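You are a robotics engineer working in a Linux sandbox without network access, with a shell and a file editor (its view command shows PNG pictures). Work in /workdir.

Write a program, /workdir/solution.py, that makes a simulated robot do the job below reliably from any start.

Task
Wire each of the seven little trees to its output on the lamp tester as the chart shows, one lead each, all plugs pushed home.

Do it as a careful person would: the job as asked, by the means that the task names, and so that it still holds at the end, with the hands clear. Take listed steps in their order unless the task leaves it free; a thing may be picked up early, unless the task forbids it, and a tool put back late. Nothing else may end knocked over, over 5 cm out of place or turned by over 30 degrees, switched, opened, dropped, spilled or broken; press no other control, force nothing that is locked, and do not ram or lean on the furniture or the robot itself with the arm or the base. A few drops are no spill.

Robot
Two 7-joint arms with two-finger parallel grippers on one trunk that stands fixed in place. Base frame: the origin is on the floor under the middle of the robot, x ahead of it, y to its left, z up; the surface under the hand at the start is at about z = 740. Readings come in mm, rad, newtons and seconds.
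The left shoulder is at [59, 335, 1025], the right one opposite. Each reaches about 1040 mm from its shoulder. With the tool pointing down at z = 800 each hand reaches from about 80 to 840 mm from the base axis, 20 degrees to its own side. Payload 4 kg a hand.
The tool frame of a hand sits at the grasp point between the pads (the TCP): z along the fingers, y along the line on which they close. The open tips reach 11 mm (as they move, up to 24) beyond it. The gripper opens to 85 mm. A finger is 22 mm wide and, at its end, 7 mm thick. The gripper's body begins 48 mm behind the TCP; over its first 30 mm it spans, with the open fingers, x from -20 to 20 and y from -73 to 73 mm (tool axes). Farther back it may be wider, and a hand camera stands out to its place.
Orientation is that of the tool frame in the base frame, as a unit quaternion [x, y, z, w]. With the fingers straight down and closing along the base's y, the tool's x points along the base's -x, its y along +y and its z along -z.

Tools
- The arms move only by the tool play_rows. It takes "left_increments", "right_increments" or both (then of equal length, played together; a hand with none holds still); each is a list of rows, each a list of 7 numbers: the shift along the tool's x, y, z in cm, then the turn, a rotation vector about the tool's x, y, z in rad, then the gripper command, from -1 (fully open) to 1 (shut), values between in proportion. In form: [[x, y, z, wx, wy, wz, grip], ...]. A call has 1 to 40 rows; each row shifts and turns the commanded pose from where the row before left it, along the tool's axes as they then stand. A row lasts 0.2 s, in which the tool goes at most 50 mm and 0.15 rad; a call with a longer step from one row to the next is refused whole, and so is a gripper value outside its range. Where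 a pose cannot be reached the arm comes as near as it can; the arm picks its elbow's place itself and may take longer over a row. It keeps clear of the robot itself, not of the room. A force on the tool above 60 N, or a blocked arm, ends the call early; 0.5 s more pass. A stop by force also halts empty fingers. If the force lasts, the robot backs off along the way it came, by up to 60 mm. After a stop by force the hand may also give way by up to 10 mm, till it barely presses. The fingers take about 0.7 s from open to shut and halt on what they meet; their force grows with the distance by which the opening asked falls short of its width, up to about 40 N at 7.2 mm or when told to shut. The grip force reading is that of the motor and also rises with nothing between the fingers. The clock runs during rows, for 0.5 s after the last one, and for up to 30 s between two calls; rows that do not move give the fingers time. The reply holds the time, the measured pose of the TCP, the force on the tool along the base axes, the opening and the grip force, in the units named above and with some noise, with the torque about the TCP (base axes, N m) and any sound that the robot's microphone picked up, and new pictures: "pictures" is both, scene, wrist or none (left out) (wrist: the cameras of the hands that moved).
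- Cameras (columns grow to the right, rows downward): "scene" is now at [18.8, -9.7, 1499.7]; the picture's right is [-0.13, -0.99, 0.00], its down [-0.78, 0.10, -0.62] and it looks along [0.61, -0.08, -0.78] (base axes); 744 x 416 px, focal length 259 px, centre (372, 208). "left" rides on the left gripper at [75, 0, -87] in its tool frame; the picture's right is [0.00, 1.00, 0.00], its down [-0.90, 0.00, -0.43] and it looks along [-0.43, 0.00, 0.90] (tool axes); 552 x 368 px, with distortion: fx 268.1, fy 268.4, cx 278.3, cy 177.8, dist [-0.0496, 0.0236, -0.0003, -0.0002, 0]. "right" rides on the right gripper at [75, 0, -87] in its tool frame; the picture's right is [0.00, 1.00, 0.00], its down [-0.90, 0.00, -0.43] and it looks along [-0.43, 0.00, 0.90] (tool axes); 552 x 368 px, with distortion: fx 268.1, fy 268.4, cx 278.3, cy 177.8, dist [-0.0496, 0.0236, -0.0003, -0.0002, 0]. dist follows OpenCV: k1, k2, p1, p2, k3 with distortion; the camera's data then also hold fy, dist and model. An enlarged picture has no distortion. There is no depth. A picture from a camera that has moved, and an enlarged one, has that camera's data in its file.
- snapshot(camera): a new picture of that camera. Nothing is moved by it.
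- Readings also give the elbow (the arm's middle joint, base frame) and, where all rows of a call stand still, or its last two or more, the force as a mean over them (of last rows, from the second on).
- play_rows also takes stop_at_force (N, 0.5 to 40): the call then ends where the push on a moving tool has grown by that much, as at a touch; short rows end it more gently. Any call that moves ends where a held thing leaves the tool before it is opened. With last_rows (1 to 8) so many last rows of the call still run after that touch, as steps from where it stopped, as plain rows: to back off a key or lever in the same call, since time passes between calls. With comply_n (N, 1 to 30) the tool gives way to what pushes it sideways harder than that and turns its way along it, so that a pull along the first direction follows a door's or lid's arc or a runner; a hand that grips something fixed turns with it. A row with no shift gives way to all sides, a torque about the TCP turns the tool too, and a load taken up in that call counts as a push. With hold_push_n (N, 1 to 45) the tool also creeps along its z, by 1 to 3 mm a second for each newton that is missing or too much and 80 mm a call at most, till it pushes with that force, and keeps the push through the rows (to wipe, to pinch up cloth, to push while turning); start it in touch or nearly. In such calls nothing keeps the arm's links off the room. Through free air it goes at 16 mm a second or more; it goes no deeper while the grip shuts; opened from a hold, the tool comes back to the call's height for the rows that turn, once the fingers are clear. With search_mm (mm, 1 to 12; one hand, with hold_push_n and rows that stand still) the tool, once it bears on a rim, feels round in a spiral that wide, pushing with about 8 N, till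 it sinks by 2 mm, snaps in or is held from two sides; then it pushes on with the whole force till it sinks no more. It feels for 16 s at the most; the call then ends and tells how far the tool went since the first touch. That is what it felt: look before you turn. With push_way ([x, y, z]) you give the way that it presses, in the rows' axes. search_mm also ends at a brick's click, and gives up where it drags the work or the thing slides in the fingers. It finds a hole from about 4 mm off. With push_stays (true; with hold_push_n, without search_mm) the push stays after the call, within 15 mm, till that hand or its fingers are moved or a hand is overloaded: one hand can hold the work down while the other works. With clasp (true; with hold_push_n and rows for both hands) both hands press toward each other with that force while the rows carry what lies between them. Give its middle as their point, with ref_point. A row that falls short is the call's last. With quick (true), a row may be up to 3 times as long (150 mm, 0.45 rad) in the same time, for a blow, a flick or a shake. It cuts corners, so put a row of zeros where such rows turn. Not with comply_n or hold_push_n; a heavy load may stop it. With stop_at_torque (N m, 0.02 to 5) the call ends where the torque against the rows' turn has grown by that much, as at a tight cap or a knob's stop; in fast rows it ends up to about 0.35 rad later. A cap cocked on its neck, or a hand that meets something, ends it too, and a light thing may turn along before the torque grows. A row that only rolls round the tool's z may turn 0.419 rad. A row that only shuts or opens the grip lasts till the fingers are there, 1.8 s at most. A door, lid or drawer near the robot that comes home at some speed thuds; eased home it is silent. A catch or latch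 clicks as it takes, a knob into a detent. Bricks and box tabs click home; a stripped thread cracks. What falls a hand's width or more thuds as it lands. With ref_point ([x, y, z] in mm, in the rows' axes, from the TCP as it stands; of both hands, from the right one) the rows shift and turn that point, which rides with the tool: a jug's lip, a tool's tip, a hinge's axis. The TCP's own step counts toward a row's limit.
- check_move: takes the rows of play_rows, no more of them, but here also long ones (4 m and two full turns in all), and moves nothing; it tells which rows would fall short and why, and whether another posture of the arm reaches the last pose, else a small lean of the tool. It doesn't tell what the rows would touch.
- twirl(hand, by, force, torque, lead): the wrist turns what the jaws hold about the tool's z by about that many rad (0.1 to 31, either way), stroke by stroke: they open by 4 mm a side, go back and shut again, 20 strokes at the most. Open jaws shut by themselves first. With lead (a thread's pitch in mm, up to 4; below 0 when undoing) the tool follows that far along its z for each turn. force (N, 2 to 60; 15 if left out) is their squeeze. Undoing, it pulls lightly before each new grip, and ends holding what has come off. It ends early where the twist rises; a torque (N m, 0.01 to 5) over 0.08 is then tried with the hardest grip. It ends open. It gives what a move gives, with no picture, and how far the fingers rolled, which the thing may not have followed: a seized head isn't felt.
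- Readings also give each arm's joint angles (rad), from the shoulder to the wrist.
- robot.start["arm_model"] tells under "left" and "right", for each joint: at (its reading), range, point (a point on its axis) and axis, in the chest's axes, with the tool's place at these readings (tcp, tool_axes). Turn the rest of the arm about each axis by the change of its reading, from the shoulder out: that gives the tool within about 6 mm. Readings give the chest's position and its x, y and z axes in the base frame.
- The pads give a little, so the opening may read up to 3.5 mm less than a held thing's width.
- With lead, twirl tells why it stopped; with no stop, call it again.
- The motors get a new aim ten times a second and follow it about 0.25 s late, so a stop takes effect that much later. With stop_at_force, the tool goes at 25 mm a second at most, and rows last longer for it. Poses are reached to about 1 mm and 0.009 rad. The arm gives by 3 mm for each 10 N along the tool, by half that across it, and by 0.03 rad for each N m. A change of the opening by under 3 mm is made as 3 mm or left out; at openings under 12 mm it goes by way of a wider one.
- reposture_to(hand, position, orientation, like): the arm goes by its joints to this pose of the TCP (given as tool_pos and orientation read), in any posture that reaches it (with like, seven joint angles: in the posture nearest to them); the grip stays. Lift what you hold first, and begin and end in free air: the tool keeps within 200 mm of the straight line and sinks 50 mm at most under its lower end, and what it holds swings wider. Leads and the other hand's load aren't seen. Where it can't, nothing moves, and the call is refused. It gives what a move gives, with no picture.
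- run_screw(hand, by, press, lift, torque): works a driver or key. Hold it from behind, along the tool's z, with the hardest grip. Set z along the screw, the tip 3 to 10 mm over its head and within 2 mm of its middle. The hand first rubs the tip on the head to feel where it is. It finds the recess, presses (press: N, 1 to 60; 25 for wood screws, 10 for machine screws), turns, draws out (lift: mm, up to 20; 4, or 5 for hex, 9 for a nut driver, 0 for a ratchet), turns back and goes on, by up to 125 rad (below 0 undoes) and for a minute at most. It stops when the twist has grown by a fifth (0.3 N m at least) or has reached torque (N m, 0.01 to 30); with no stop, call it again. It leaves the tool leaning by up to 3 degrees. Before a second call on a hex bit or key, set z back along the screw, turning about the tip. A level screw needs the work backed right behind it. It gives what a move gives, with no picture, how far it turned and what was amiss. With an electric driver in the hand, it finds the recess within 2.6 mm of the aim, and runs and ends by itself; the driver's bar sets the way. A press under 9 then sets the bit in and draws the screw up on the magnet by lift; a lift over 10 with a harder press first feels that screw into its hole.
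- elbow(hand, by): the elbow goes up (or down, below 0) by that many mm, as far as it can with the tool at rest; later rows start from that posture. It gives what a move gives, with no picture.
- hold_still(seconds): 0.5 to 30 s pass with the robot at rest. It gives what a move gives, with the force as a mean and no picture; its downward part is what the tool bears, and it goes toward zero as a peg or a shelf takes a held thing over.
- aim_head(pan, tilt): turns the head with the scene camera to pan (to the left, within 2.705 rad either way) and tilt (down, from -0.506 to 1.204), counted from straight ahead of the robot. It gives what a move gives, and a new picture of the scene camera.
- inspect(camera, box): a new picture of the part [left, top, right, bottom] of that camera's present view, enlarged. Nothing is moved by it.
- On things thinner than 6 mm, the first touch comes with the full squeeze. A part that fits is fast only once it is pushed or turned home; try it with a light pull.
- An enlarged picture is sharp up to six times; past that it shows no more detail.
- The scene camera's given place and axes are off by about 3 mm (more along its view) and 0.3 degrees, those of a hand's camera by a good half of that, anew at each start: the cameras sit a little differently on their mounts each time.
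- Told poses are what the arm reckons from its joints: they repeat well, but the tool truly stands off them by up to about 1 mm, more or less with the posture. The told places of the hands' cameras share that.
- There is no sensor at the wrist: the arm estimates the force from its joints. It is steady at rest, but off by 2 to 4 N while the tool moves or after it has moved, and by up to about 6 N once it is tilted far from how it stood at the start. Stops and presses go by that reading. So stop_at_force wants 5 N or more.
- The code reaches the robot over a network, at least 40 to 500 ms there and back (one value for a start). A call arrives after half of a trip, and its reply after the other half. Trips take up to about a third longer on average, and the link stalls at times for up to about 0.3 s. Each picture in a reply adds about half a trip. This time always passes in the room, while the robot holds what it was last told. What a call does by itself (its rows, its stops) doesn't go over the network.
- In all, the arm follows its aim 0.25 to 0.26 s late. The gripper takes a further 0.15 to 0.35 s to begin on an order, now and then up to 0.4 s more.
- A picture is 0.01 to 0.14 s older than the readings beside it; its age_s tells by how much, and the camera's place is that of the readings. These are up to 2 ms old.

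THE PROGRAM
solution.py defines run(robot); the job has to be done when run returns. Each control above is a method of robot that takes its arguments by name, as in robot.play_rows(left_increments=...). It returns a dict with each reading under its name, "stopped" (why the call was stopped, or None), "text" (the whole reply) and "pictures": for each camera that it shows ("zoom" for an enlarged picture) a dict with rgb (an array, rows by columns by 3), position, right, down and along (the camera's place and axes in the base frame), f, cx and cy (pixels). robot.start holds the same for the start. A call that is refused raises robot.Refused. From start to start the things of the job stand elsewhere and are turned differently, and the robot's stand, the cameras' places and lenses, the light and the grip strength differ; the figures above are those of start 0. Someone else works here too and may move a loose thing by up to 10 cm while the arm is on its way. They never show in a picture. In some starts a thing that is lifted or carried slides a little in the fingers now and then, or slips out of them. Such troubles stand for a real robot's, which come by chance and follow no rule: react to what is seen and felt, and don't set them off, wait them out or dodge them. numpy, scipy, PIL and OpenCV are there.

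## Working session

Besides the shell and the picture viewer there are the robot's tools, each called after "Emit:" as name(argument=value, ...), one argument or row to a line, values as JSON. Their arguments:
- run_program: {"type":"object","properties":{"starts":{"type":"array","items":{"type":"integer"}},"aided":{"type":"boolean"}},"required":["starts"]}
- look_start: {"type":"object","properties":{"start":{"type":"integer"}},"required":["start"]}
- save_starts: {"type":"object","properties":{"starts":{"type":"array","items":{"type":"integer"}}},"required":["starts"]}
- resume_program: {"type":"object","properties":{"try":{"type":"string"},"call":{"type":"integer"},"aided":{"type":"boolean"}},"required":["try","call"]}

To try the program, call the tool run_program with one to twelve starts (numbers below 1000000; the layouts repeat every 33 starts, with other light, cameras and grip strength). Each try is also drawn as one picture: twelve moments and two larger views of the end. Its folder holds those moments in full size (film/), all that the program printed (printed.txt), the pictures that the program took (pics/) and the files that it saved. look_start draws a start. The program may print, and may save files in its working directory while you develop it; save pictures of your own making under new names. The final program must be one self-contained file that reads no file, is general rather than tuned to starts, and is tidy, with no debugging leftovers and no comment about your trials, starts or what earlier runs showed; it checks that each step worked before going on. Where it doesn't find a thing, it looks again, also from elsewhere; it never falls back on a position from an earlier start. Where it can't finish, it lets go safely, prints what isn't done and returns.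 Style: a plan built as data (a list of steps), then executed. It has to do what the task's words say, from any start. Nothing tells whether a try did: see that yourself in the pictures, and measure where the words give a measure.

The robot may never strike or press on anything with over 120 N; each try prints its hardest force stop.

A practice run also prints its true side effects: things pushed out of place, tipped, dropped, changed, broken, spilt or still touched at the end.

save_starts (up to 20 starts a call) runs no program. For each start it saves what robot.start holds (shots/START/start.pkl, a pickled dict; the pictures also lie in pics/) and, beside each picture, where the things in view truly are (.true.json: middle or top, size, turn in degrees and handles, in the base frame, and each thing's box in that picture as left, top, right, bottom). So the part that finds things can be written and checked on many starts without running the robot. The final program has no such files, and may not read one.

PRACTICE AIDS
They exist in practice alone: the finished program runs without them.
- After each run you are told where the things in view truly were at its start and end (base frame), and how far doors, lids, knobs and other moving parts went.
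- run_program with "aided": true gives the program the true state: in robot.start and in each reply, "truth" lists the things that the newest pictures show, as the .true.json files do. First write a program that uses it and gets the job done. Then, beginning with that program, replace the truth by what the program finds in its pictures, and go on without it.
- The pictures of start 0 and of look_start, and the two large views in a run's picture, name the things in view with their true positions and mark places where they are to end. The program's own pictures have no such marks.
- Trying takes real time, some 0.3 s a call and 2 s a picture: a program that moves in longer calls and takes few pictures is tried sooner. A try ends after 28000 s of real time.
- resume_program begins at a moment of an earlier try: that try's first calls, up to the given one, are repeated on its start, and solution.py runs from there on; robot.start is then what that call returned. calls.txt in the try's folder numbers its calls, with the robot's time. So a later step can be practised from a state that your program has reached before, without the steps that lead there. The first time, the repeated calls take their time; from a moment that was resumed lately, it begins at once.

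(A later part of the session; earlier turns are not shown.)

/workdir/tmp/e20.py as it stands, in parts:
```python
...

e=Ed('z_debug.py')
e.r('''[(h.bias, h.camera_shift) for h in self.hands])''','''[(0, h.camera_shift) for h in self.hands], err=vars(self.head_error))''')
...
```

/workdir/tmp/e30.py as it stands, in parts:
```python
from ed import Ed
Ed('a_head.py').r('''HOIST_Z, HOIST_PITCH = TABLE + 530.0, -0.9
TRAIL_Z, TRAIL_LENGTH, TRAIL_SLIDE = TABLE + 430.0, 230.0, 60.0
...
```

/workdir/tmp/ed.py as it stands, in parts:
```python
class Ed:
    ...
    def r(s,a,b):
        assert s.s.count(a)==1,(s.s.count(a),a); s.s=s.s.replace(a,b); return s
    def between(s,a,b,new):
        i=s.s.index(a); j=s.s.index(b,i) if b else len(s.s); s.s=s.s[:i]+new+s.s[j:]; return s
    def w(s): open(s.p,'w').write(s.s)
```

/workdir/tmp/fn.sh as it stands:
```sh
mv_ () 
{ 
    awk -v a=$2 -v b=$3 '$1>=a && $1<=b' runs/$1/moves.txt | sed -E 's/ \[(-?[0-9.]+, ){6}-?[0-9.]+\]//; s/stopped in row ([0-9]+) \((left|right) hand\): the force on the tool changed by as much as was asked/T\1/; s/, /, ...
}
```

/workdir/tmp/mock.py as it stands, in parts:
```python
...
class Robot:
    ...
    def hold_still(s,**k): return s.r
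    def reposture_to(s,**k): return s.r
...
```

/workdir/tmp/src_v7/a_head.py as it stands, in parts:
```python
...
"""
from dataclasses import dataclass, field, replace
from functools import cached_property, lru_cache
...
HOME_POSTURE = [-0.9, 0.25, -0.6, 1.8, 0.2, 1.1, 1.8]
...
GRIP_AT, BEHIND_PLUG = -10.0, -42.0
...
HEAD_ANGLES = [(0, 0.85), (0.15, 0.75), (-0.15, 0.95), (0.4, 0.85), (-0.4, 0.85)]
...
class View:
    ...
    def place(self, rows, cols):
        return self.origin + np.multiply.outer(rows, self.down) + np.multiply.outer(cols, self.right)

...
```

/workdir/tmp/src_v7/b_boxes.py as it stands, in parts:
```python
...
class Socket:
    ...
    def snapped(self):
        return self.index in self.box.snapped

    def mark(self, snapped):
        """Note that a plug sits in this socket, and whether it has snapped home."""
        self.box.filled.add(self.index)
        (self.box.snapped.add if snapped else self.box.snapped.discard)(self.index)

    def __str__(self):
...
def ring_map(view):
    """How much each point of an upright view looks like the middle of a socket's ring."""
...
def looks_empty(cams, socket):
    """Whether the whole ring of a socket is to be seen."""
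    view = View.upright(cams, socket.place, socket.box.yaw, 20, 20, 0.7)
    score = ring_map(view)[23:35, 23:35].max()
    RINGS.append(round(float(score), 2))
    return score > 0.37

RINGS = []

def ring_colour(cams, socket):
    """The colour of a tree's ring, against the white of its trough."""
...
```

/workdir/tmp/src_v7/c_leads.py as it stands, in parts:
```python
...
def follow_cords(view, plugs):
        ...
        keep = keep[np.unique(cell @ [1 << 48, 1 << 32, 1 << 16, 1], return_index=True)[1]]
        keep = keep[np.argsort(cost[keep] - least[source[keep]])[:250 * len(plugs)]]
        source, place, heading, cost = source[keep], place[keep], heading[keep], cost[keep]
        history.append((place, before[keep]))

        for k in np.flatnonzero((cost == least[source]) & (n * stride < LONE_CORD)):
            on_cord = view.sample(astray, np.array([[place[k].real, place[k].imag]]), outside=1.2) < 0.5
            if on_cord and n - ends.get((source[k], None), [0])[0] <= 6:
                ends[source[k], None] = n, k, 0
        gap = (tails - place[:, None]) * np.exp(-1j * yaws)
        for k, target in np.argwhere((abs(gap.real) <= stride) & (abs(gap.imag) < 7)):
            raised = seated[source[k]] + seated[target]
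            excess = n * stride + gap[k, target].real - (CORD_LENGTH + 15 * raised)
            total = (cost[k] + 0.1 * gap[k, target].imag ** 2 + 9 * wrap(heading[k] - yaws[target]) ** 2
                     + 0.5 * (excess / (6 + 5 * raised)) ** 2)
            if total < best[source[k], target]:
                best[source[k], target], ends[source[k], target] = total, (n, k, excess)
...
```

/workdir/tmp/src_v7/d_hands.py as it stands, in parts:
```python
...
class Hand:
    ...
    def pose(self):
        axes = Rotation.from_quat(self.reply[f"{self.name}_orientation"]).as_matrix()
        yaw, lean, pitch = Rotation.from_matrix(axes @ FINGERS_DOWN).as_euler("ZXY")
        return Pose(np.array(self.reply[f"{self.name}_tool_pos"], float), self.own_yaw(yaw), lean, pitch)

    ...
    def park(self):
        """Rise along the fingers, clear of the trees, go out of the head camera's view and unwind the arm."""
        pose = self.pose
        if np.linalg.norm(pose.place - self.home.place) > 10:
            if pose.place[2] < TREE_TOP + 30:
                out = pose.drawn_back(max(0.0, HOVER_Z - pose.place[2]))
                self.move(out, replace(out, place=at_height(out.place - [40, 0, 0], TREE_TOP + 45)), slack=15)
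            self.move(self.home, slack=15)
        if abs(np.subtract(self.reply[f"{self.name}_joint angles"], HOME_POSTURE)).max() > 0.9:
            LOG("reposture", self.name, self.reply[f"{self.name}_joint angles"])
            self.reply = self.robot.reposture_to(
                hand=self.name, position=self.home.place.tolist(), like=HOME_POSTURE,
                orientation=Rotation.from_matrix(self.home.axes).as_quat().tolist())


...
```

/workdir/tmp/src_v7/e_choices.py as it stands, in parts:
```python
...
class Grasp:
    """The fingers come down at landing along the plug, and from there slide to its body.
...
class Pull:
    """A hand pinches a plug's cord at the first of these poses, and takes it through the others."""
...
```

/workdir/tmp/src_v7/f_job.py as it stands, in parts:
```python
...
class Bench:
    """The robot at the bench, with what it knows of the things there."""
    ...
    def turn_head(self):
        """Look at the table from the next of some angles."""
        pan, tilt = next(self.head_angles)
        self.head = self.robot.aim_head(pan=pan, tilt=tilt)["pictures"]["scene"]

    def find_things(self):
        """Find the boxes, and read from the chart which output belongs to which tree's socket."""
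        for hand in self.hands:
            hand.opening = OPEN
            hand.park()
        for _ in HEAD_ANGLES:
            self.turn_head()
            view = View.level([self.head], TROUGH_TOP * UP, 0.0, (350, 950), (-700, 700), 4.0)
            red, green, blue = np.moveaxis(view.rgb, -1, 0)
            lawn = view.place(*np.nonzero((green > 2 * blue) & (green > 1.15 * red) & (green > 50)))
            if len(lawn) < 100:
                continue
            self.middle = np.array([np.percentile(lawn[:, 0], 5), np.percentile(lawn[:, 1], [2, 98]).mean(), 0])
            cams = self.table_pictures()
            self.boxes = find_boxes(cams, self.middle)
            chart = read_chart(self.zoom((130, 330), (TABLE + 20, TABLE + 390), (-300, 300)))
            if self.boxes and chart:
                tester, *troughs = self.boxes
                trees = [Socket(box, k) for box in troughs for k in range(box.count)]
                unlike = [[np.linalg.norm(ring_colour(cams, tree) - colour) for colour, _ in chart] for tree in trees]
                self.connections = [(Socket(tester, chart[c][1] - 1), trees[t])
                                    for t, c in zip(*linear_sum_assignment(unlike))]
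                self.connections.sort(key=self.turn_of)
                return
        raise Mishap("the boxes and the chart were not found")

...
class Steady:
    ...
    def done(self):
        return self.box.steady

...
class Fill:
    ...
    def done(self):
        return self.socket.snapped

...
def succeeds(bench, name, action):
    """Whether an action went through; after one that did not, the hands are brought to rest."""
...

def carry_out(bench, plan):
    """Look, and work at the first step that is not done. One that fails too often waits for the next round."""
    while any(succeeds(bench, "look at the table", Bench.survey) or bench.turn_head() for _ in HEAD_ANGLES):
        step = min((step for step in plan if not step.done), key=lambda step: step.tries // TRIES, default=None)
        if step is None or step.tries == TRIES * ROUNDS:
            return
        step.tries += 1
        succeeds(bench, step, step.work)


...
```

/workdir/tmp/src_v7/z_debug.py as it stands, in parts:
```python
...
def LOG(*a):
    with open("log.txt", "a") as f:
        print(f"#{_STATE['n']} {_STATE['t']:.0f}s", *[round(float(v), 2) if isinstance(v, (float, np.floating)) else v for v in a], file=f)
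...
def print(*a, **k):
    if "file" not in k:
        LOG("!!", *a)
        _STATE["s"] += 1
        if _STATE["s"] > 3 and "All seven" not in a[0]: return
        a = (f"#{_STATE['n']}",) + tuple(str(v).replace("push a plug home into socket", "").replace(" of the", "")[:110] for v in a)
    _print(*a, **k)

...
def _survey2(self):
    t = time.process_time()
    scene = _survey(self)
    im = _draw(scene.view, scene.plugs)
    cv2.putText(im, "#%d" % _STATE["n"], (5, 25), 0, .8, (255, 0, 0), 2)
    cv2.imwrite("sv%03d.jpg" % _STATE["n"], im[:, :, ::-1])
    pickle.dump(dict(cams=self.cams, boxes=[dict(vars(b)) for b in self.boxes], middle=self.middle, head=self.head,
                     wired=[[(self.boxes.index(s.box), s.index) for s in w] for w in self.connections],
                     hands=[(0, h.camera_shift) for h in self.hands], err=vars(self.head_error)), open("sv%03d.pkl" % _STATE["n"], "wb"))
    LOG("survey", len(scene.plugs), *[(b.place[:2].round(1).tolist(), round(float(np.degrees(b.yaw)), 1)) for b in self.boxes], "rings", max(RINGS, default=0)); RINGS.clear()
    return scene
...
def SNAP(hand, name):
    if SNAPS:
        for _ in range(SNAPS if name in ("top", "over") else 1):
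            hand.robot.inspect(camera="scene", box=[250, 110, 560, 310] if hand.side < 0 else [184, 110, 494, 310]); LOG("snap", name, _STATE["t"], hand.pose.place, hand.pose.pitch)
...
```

View /workdir/tmp/m.png

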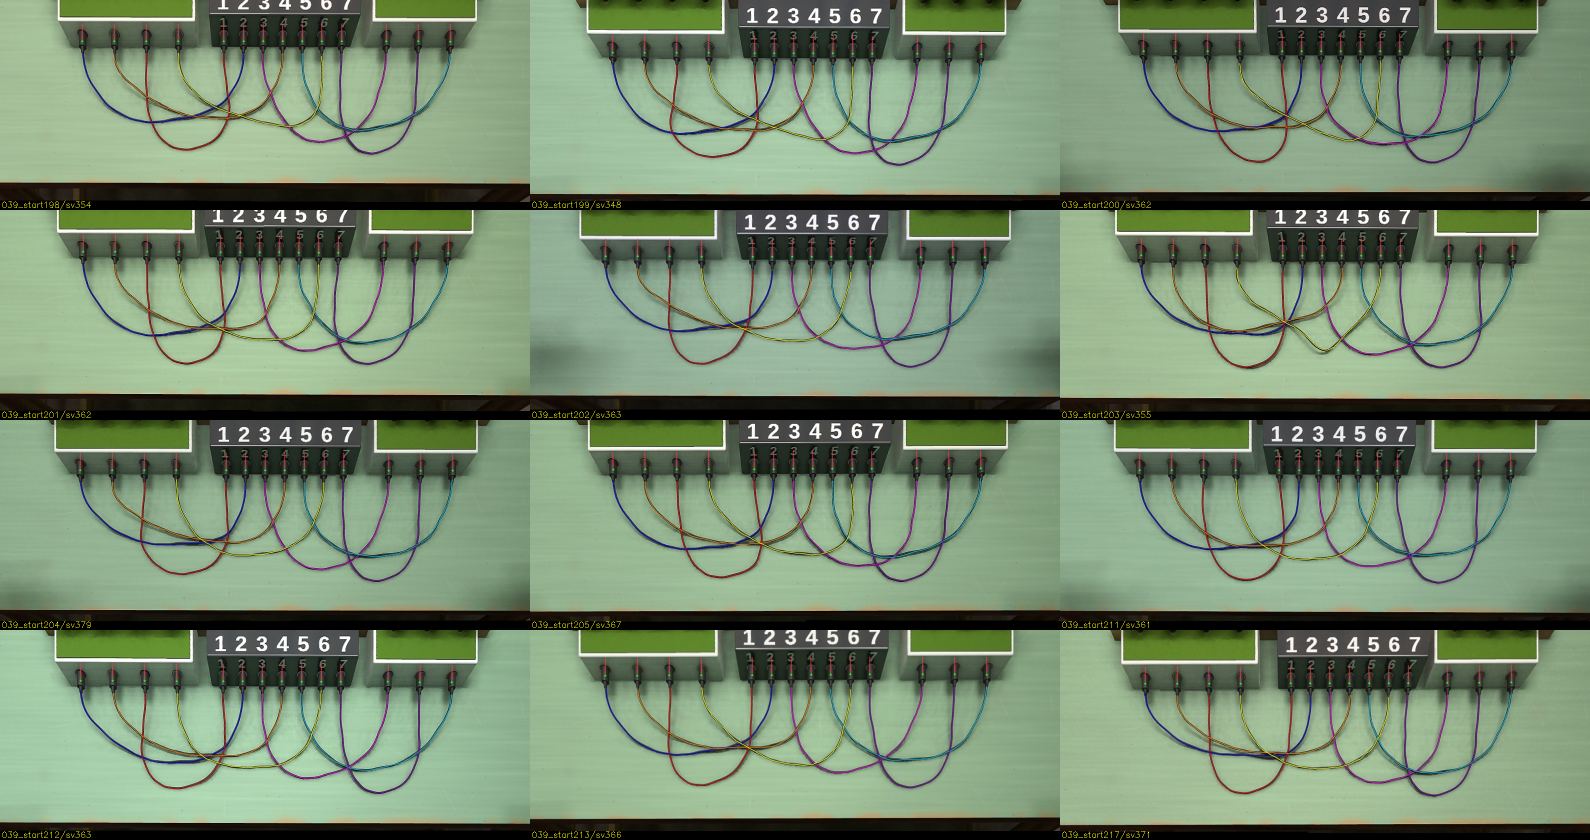

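```bash
cd /workdir; grep -h "press\|push\|survey" runs/039_start198/log.txt | tail -24 | cut -c1-170; source tmp/fn.sh; mv_ 039_start198 296 306 200; cat runs/039_start198/printed.txt | tail -5 | cut -c1-300; ls runs/039_start198/film | tail -5
```

```text
#186 546s push True [ 6.68 -0.35] 0.4 lean -0.0 cam 1.0
#191 557s press True [-34.64   1.24] [-24.6, 6.5, 6.2] 9.1
#197 566s survey 14 ([696.5, -80.5], 0.0) ([696.6, 215.1], -0.0) ([695.9, -343.3], -0.7) rings 0.25
#207 595s push True [ 5.48 -0.4 ] 0.3 lean -0.0 cam 1.0
#212 607s press True [-34.79   1.64] [-24.2, 3.4, 6.9] 8.8
#218 616s survey 14 ([696.5, -80.5], 0.0) ([696.6, 215.1], -0.0) ([695.9, -343.3], -0.7) rings 0.26
#231 673s push True [0.79 0.65] 0.3 lean 0.0 cam 2.5
#236 685s press True [-34.84   3.04] [-24.3, -5.2, 6.3] 8.8
#242 694s survey 14 ([696.5, -80.5], 0.0) ([696.6, 215.1], -0.0) ([695.9, -343.3], -0.7) rings 0.25
#252 721s push True [-1.46 -0.78] 0.0 lean 0.0 cam 2.88
#257 732s press True [-34.8    3.13] [-26.0, -2.3, 7.5] 8.8
#263 742s survey 14 ([696.5, -80.5], 0.0) ([696.6, 215.1], -0.0) ([695.9, -343.3], -0.7) rings 0.24
#276 803s push True [-0.96  0.02] 0.1 lean 0.0 cam 2.5
#281 815s press True [-34.94   3.44] [-24.4, -4.0, 7.2] 8.8
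#287 824s survey 14 ([696.5, -80.5], 0.0) ([696.6, 215.1], -0.0) ([695.9, -343.3], -0.7) rings 0.24
#297 852s push True [-3.06 -1.01] 0.9 lean 0.0 cam 3.12
#302 862s press True [-33.91   2.83] [-24.9, -0.7, 6.0] 8.3
#308 872s survey 14 ([696.5, -80.5], 0.0) ([696.6, 215.1], -0.0) ([695.9, -343.3], -0.5) rings 0.25
#322 938s push True [ 0.05 -0.3 ] 0.1 lean 0.0 cam 2.62
#327 949s press True [-34.64   3.64] [-24.4, -4.6, 7.4] 8.8
#333 958s survey 14 ([696.5, -80.5], 0.0) ([696.6, 215.1], -0.0) ([695.9, -343.3], -0.5) rings 0.23
#343 985s push True [-1.39 -0.89] 0.2 lean 0.0 cam 2.88
#348 996s press True [-33.89   2.81] [-27.1, -0.9, 7.1] 8.8
#354 1005s survey 14 ([696.5, -80.5], 0.0) ([696.6, 215.1], -0.0) ([695.9, -343.3], -0.5) rings 0.23
296 846.8 r 7 [664.0,-402.1,787.9] [-2.4,0.7,0.2] 14.1 
297 852.0 r 10 [678.6,-402.8,788.9] [-2.4,0.6,-1.4] 13.6 stopped in row 10 (right hand): it sank and bears again,or is held from two sides the right tool went since the first touch: [9.4,-0.4,0.6] hea
298 853.7 r 2 [678.5,-402.9,789.0] [-3.4,-0.8,1.0] 21.1 
299 855.6 r 5 [650.4,-400.9,788.0] [0.5,0.7,-0.4] 21.1 
300 857.3 r 2 [650.4,-401.0,787.9] [0.5,0.7,-0.6] 8.3 
301 859.6 r 15 [660.2,-401.8,787.1] [-1.5,0.3,-0.2] 8.3 T7
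302 862.5 r 10 [661.2,-402.0,786.7] [-24.9,-0.7,6.0] 8.3 
303 863.9 r 2 [660.6,-401.0,787.2] [-1.4,-0.6,-0.7] 8.8 
304 865.6 r 2 [660.6,-400.9,787.4] [-0.3,0.0,0.1] 20.8 
305 867.9 r 7 [620.5,-400.3,950.3] [-0.6,0.3,0.5] 20.8 
306 871.5 r 14 [395.6,-480.7,989.4] [-0.1,0.8,-0.5] 20.8 
#354 All seven trees are wired.
07_418s.png
08_522s.png
09_650s.png
10_914s.png
11_1006s.png
```

```bash
cd /workdir; grep -l Traceback runs/*/log.txt runs/*/printed.txt 2>/dev/null; for f in $(grep -l Traceback runs/*/log.txt); do tail -3 $f | cut -c1-160; done; grep -c reposture runs/03[3-9]*/log.txt | grep -v ':0'; grep -n "LOG\|SNAP\|EXCESS\|RINGS\|excess" src/[a-y]_*.py | cut -c1-130
```

```text
runs/009_start0/log.txt
runs/009_start13/log.txt
runs/009_start2/log.txt
                                                                                               ~~~~^^^^^^^^^^^
TypeError: slice indices must be integers or None or have an __index__ method

                                                                                               ~~~~^^^^^^^^^^^
TypeError: slice indices must be integers or None or have an __index__ method

                                                                                               ~~~~^^^^^^^^^^^
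TypeError: slice indices must be integers or None or have an __index__ method

src/b_boxes.py:157:    RINGS.append(round(float(score), 2))
src/b_boxes.py:160:RINGS = []
src/c_leads.py:148:            excess = n * stride + gap[k, target].real - (CORD_LENGTH + 15 * raised)
src/c_leads.py:150:                     + 0.5 * (excess / (6 + 5 * raised)) ** 2)
src/c_leads.py:152:                best[source[k], target], ends[source[k], target] = total, (n, k, excess)
src/c_leads.py:155:    for pair, (n, k, excess) in ends.items():
src/c_leads.py:161:        EXCESS[pair] = excess
src/c_leads.py:164:EXCESS = {}
src/c_leads.py:218:            plug.cost, plug.excess = one_way[i, j], EXCESS.get((i, j))
src/d_hands.py:179:            LOG("reposture", self.name, self.reply[f"{self.name}_joint angles"])
src/d_hands.py:231:    LOG("rings", scores[best], shifts[best])
src/f_job.py:104:        LOG("hover", (grasp.plug.place - expected.place)[:2], wrap(grasp.plug.yaw - seen.yaw), grasp.plug.doubtfu
src/f_job.py:111:        LOG("touch", height, grasp.shallow)
src/f_job.py:131:            SNAP(hand, "out")
src/f_job.py:145:        SNAP(hand, "top")
src/f_job.py:147:        SNAP(hand, "over")
src/f_job.py:149:        SNAP(hand, "trail")
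src/f_job.py:161:        SNAP(hand, "carried")
src/f_job.py:178:        LOG("push", hand.heard_snap, local(hand.pose.place, home.place, yaw), hand.pose.place[2] - home.place[2],
src/f_job.py:196:                LOG("press", hand.heard_snap, local(hand.pose.place, socket.place, socket.box.yaw), hand.reply[ha
src/f_job.py:210:        LOG("pull", hand.name, *[(p.place.round().tolist(), round(p.yaw, 1)) for p in pull.way])
src/f_job.py:227:        LOG("pinch", hand.width, hand.pose.place, cover[best])
src/f_job.py:260:        LOG("steady", box.name, box.steady, hand.pose.place - face.place, hand.reply[hand.name + "_force"])
src/f_job.py:289:        LOG("first", socket, grasp.hand.name, grasp.plug.place, grasp.plug.yaw, grasp.landing, grasp.lean, grasp.
src/f_job.py:307:        if plug: LOG("second", socket, plug.place, plug.yaw, plug.sureness, grasp and (grasp.hand.name, grasp.lan
src/f_job.py:321:        LOG("shift", grasp.plug.place, hand.name, spot.place)
```

```bash
cd /workdir/tmp; python - <<'X'
from ed import Ed
Ed('b_boxes.py').r('''    score = ring_map(view)[23:35, 23:35].max()
    RINGS.append(round(float(score), 2))
    return score > 0.37

RINGS = []

''','''    return ring_map(view)[23:35, 23:35].max() > 0.37


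''').r('''        (self.box.snapped.add if snapped else self.box.snapped.discard)(self.index)
''','''        if snapped:
            self.box.snapped.add(self.index)
        else:
            self.box.snapped.discard(self.index)
''').w()
Ed('c_leads.py').r('''= total, (n, k, excess)''','''= total, (n, k)''').r('''ends[source[k], None] = n, k, 0''','''ends[source[k], None] = n, k''').r('''for pair, (n, k, excess) in ends.items():''','''for pair, (n, k) in ends.items():''').r('''        EXCESS[pair] = excess
''','').r('''
EXCESS = {}

''','''

''').r('''            plug.cost, plug.excess = one_way[i, j], EXCESS.get((i, j))
''','').w()
Ed('z_debug.py').r(''', "rings", max(RINGS, default=0)); RINGS.clear()''',')').w()
Ed('d_hands.py').r('''            self.reply = self.robot.reposture_to(
                hand=self.name, position=self.home.place.tolist(), like=HOME_POSTURE,
                orientation=Rotation.from_matrix(self.home.axes).as_quat().tolist())
''','''            with suppress(self.robot.Refused):
                self.reply = self.robot.reposture_to(
                    hand=self.name, position=self.home.place.tolist(), like=HOME_POSTURE,
                    orientation=Rotation.from_matrix(self.home.axes).as_quat().tolist())
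''').w()
Ed('a_head.py').r('''from dataclasses import''','''from contextlib import suppress
from dataclasses import''').w()
Ed('f_job.py').between('''def carry_out(bench, plan):''','''        step = min(''','''def surveyed(bench):
    """Whether the table could be seen, with the head at one angle or another."""
    for _ in HEAD_ANGLES:
        if succeeds(bench, "look at the table", Bench.survey):
            return True
        bench.turn_head()
    return False


def carry_out(bench, plan):
    """Look, and work at the first step that is not done. One that fails too often waits for the next round."""
    while surveyed(bench):
''').r('''            try:
                hand.park()
            except Mishap:
                hand.robot.hold_still(seconds=0.5)
''','''            try:
                hand.park()
            except Mishap as trouble:
                print(f"bring the hands to rest: {trouble}")
''').w()
X
cd ..; cat > final.sh <<'X'
#!/bin/bash
cd /workdir; cat src/[a-y]_*.py | grep -vE '^\s*(if plug: )?(LOG|SNAP)\(' > solution.py
python - <<'Y'
s=open('/workdir/solution.py').read().rstrip('\n')+'\n'; open('/workdir/solution.py','w').write(s)
Y
python -m pyflakes solution.py; python -m pycodestyle --max-line-length=125 solution.py 2>/dev/null | head -20; python -c "import ast;ast.parse(open('solution.py').read())"; wc solution.py
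X
chmod +x final.sh; ./final.sh; awk 'length>120{print FILENAME":"NR": "length}' solution.py; grep -n -B3 -A1 "^# ----" solution.py | head -60; python - <<'X'
import ast,re
s=open('/workdir/solution.py').read(); t=ast.parse(s)
names=set()
for n in ast.walk(t):
    if isinstance(n,(ast.FunctionDef,ast.ClassDef)): names.add(n.name)
    if isinstance(n,ast.Name) and isinstance(n.ctx,ast.Store): names.add(n.id)
    if isinstance(n,ast.Attribute) and isinstance(n.ctx,ast.Store): names.add(n.attr)
    if isinstance(n,ast.alias): names.add(n.asname or n.name)
print([n for n in names if len(re.findall(r'\b'+n+r'\b',s))<2])
X
```

```text
 1622  8990 74962 solution.py
solution.py:700: 122
solution.py:770: 121
solution.py:782: 123
solution.py:983: 123
solution.py:1198: 121
53-    """A step did not go as it should; it may be tried again after a new look."""
54-
55-
56:# ---------------------------------------------------------------- geometry and pictures
57-
--
162-    return np.arange(low, high + step / 2, step)
163-
164-
165:# ---------------------------------------------------------------- boxes and their sockets
166-
--
331-            / np.median(view.rgb[(radius > 11) & (radius < 14)], 0))
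332-
333-
334:# ---------------------------------------------------------------- the chart
335-
--
406-    return [(discs[k][1] if k in discs else np.ones(3), list(GLYPHS)[n]) for k, n in zip(columns, numbers)]
407-
408-
409:# ---------------------------------------------------------------- plugs and cords
410-
--
624-    return [plug for plug in plugs if plug.socket or plug.partner or len(plug.cord) > 6 and not plug.doubtful]
625-
626-
627:# ---------------------------------------------------------------- the hands
628-
--
859-    return guess + shifts[best]
860-
861-
862:# ---------------------------------------------------------------- what to take, and how
863-
--
1216-               *(replace(pose, yaw=side * np.pi / 2)
1217-                 for pose in (top.moved(left=0.3 * aside, up=-15), front.moved(left=aside).at(GRASP_Z + 4)))]
1218-        yield Pull(cost - length / 7, begun, way)
1219:# ---------------------------------------------------------------- the work
1220-
[]
python3.13: No module named pyflakes
```

```bash
cd /workdir; for n in 700 770 782 983 1198; do sed -n "${n}p" solution.py; done; tail -c 200 src/e_choices.py | cat -A | tail -3
```

```text
        """How far the arm is, in this pose, from having its upper arm upright, its wrist folded or its elbow straight."""
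        if np.linalg.norm(self.pose.place - goal.place) > slack + 3 or np.linalg.norm(self.pose.axes - goal.axes) > 0.08:
        """Push straight ahead with this force. A wiggle goes round a circle of that radius, and takes up the arm's sag."""
            leaning = (Grasp(hand, plug, landing, opening, shallow, lean) for lean in (0, -0.1, 0.1, -0.2, 0.2, -0.3, 0.3))
                    yield Pull(cost + length / 8 + travel / 14 + 16 * abs(swerve) + 3 * max(0.0, 25 - room) + 25 * snags,
  *(replace(pose, yaw=side * np.pi / 2)$
                 for pose in (top.moved(left=0.3 * aside, up=-15), front.moved(left=aside).at(GRASP_Z + 4)))]$
        yield Pull(cost - length / 7, begun, way)$
```

```bash
cd /workdir/tmp; python - <<'X'
from ed import Ed
Ed('d_hands.py').r('''"""How far the arm is, in this pose, from having its upper arm upright, its wrist folded or its elbow straight."""''','''"""How far this pose is from an upright upper arm, a folded wrist and a straight elbow."""''').r('''        if np.linalg.norm(self.pose.place - goal.place) > slack + 3 or np.linalg.norm(self.pose.axes - goal.axes) > 0.08:
''','''        pose = self.pose
        if np.linalg.norm(pose.place - goal.place) > slack + 3 or np.linalg.norm(pose.axes - goal.axes) > 0.08:
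''').r('''"""Push straight ahead with this force. A wiggle goes round a circle of that radius, and takes up the arm's sag."""''','''"""Push ahead with this force. A wiggle goes round a circle of that radius, and takes up the arm's sag."""''').w()
e=Ed('e_choices.py').r('''            leaning = (Grasp(hand, plug, landing, opening, shallow, lean) for lean in (0, -0.1, 0.1, -0.2, 0.2, -0.3, 0.3))
''','''            leaning = (Grasp(hand, plug, landing, opening, shallow, lean) for lean in GRASP_LEANS)
''').r('''                    yield Pull(cost + length / 8 + travel / 14 + 16 * abs(swerve) + 3 * max(0.0, 25 - room) + 25 * snags,
                               plug, [start, end])
''','''                    effort = length / 8 + travel / 14 + 16 * abs(swerve)
                    yield Pull(cost + effort + 3 * max(0.0, 25 - room) + 25 * snags, plug, [start, end])
''')
e.s+='\n\n'; e.w()
Ed('a_head.py').r('''GRIP_AT, BEHIND_PLUG''','''GRASP_LEANS = (0, -0.1, 0.1, -0.2, 0.2, -0.3, 0.3)
GRIP_AT, BEHIND_PLUG''').w()
X
cd ..; ./final.sh 2>&1 | tail -1; awk 'length>120' solution.py; python - <<'X'
import re
L=open('/workdir/solution.py').read().split('\n')
for i,l in enumerate(L):
    if re.match(r'(def |class |@|# ----)',l) and not L[i-1].startswith('@') and not (L[i-1]=='' and L[i-2]=='') and not L[i-2].startswith('# ----'): print('blank',i+1,l)
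    if l!=l.rstrip(): print('trail',i+1)
X
grep -nE "LOG|SNAP|debug|start [0-9]|trial|pickle|open\(" solution.py; sed -n 1,52p solution.py; cat tmp/mock.py | head -40
```

```text
 1626  8994 74977 solution.py
"""Wire each little tree to its output on the lamp tester, as the chart shows.

The head camera finds the boxes, reads the chart and follows every cord from plug to
plug. The hands move one plug at a time, aim by their own cameras and push until the
plug snaps home. Lengths are in mm, angles in rad. A yaw is the way in which a pin points.
"""
from contextlib import suppress
from dataclasses import dataclass, field, replace
from functools import cached_property, lru_cache
from itertools import combinations, cycle

import cv2
import numpy as np
from scipy import ndimage
from scipy.optimize import linear_sum_assignment
from scipy.spatial import cKDTree
from scipy.spatial.transform import Rotation

# The things of the job. Places along a plug count from the middle of its body.
TABLE = 740.0
PLUG_RADIUS, CORD_RADIUS = 7.0, 2.0
PLUG_Z = TABLE + PLUG_RADIUS
CORD_Z = TABLE + CORD_RADIUS
SOCKET_Z = TABLE + 30.0
RING_RADIUS = 8.0
BODY_END, PIN_END, CONE_END = 13.0, 27.0, -23.0
CORD_LENGTH, CORD_STRIDE, LONE_CORD = 441.0, 7.0, 260.0
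TROUGH_TOP, TREE_TOP = TABLE + 55.0, TABLE + 165.0
LEADS_DEPTH = 320.0
LEADS_HALF_WIDTH = 600.0

# The hands. Heights are those of the grasp point between the pads.
FINGER_TIPS, FINGER_WIDTH, FINGER_THICKNESS = 24.0, 22.0, 7.0
GRASP_Z = TABLE + FINGER_TIPS + 1.0
CARRY_Z = TABLE + 78.0
HOVER_Z = TABLE + 110.0
HOIST_Z, TRAIL_Z = TABLE + 530.0, TABLE + 410.0
TRAIL_LENGTH, TRAIL_SLIDE, TRAIL_ROLL, LAID_LENGTH = 230.0, 75.0, 25.0, 355.0
UPPER_ARM, FOREARM, WRIST_TO_TOOL = 421.0, 314.0, 310.0
HOME_POSTURE = [-0.9, 0.25, -0.6, 1.8, 0.2, 1.1, 1.8]
PUSH_RESERVE = 32.0
SAG = 0.08  # how far the tool sinks for each newton of a level push
GRASP_LEANS = (0, -0.1, 0.1, -0.2, 0.2, -0.3, 0.3)
GRIP_AT, BEHIND_PLUG = -10.0, -42.0
WIDE, OPEN, PINCH, FORK, SHUT = 85.0, 21.0, 13.0, 9.0, 0.0

HEAD_ANGLES = [(0, 0.85), (0.15, 0.75), (-0.15, 0.95), (0.4, 0.85), (-0.4, 0.85)]
TRIES, ROUNDS = 4, 3

UP = np.array([0.0, 0.0, 1.0])


from off import *
import random
class Robot:
    class Refused(Exception): pass
    def __init__(s,i):
        s.start=pickle.load(open(f'/workdir/shots/{i}/start.pkl','rb')); s.r=dict(s.start); s.sv=pickle.load(open(f'/workdir/runs/008_start{i}/survey.pkl','rb')); s.k=0; s.n=0
    def aim_head(s,**k): return {'pictures':{'scene':s.sv['scene']}}
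    def hold_still(s,**k): return s.r
    def reposture_to(s,**k): return s.r
    def inspect(s,camera,box):
        key='chart' if box[1]<90 and 150<box[0] and box[2]<600 else 'z0' if box[0]+box[2]<744 else 'z1'
        return {'pictures':{'zoom':s.sv[key]}}
    def play_rows(s,**k):
        h='left' if 'left_increments' in k else 'right'; rows=k[h+'_increments']; r=dict(s.r); s.n+=len(rows)+3
        assert 1<=len(rows)<=40; json.dumps(k)
        p=np.array(r[h+'_tool_pos']); R=Rotation.from_quat(r[h+'_orientation']).as_matrix()
        for row in rows:
            assert np.linalg.norm(row[:3])<=5 and np.linalg.norm(row[3:6])<=.15 and -1<=row[6]<=1,row
            p=p+R@np.array(row[:3])*10; R=R@Rotation.from_rotvec(row[3:6]).as_matrix()
        w=(1-row[6])*42.5
        r.update({h+'_tool_pos':p.tolist(),h+'_orientation':Rotation.from_matrix(R).as_quat().tolist(),h+'_grip_width':w if w>1 else random.choice([13.7,13.7,13.7,4]),'stopped':'touch' if k.get('stop_at_force')==14 else None,'text':'heard: snap' if random.random()<.7 else ''})
        r['pictures']={h:dict(s.sv['z0'] if p[1]>0 else s.sv['z1'])}; s.r=r
        return r
core.centre_camera=lambda h:None
core.find_socket=lambda h,s,g:g
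core.LOG=lambda *a:None
for i in map(int,sys.argv[1:]):
    random.seed(i); r=Robot(i); core.run(r); print('sim s',r.n*.2)
```

```bash
cd /workdir; python tmp/mock.py 0 2>&1 | tail -3; ./final.sh 2>&1 | tail -1; cp solution.py tmp/final_v8.py; rm -rf tmp/src_v8; cp -r src tmp/src_v8; python -c "import solution; print(solution.run)"
```

```text
Not done: push a plug home into socket 7 of the tester
Not done: push a plug home into socket 2 of the short trough
sim s 3595.6000000000004
 1626  8994 74977 solution.py
<function run at 0x7fe50547c680>
```

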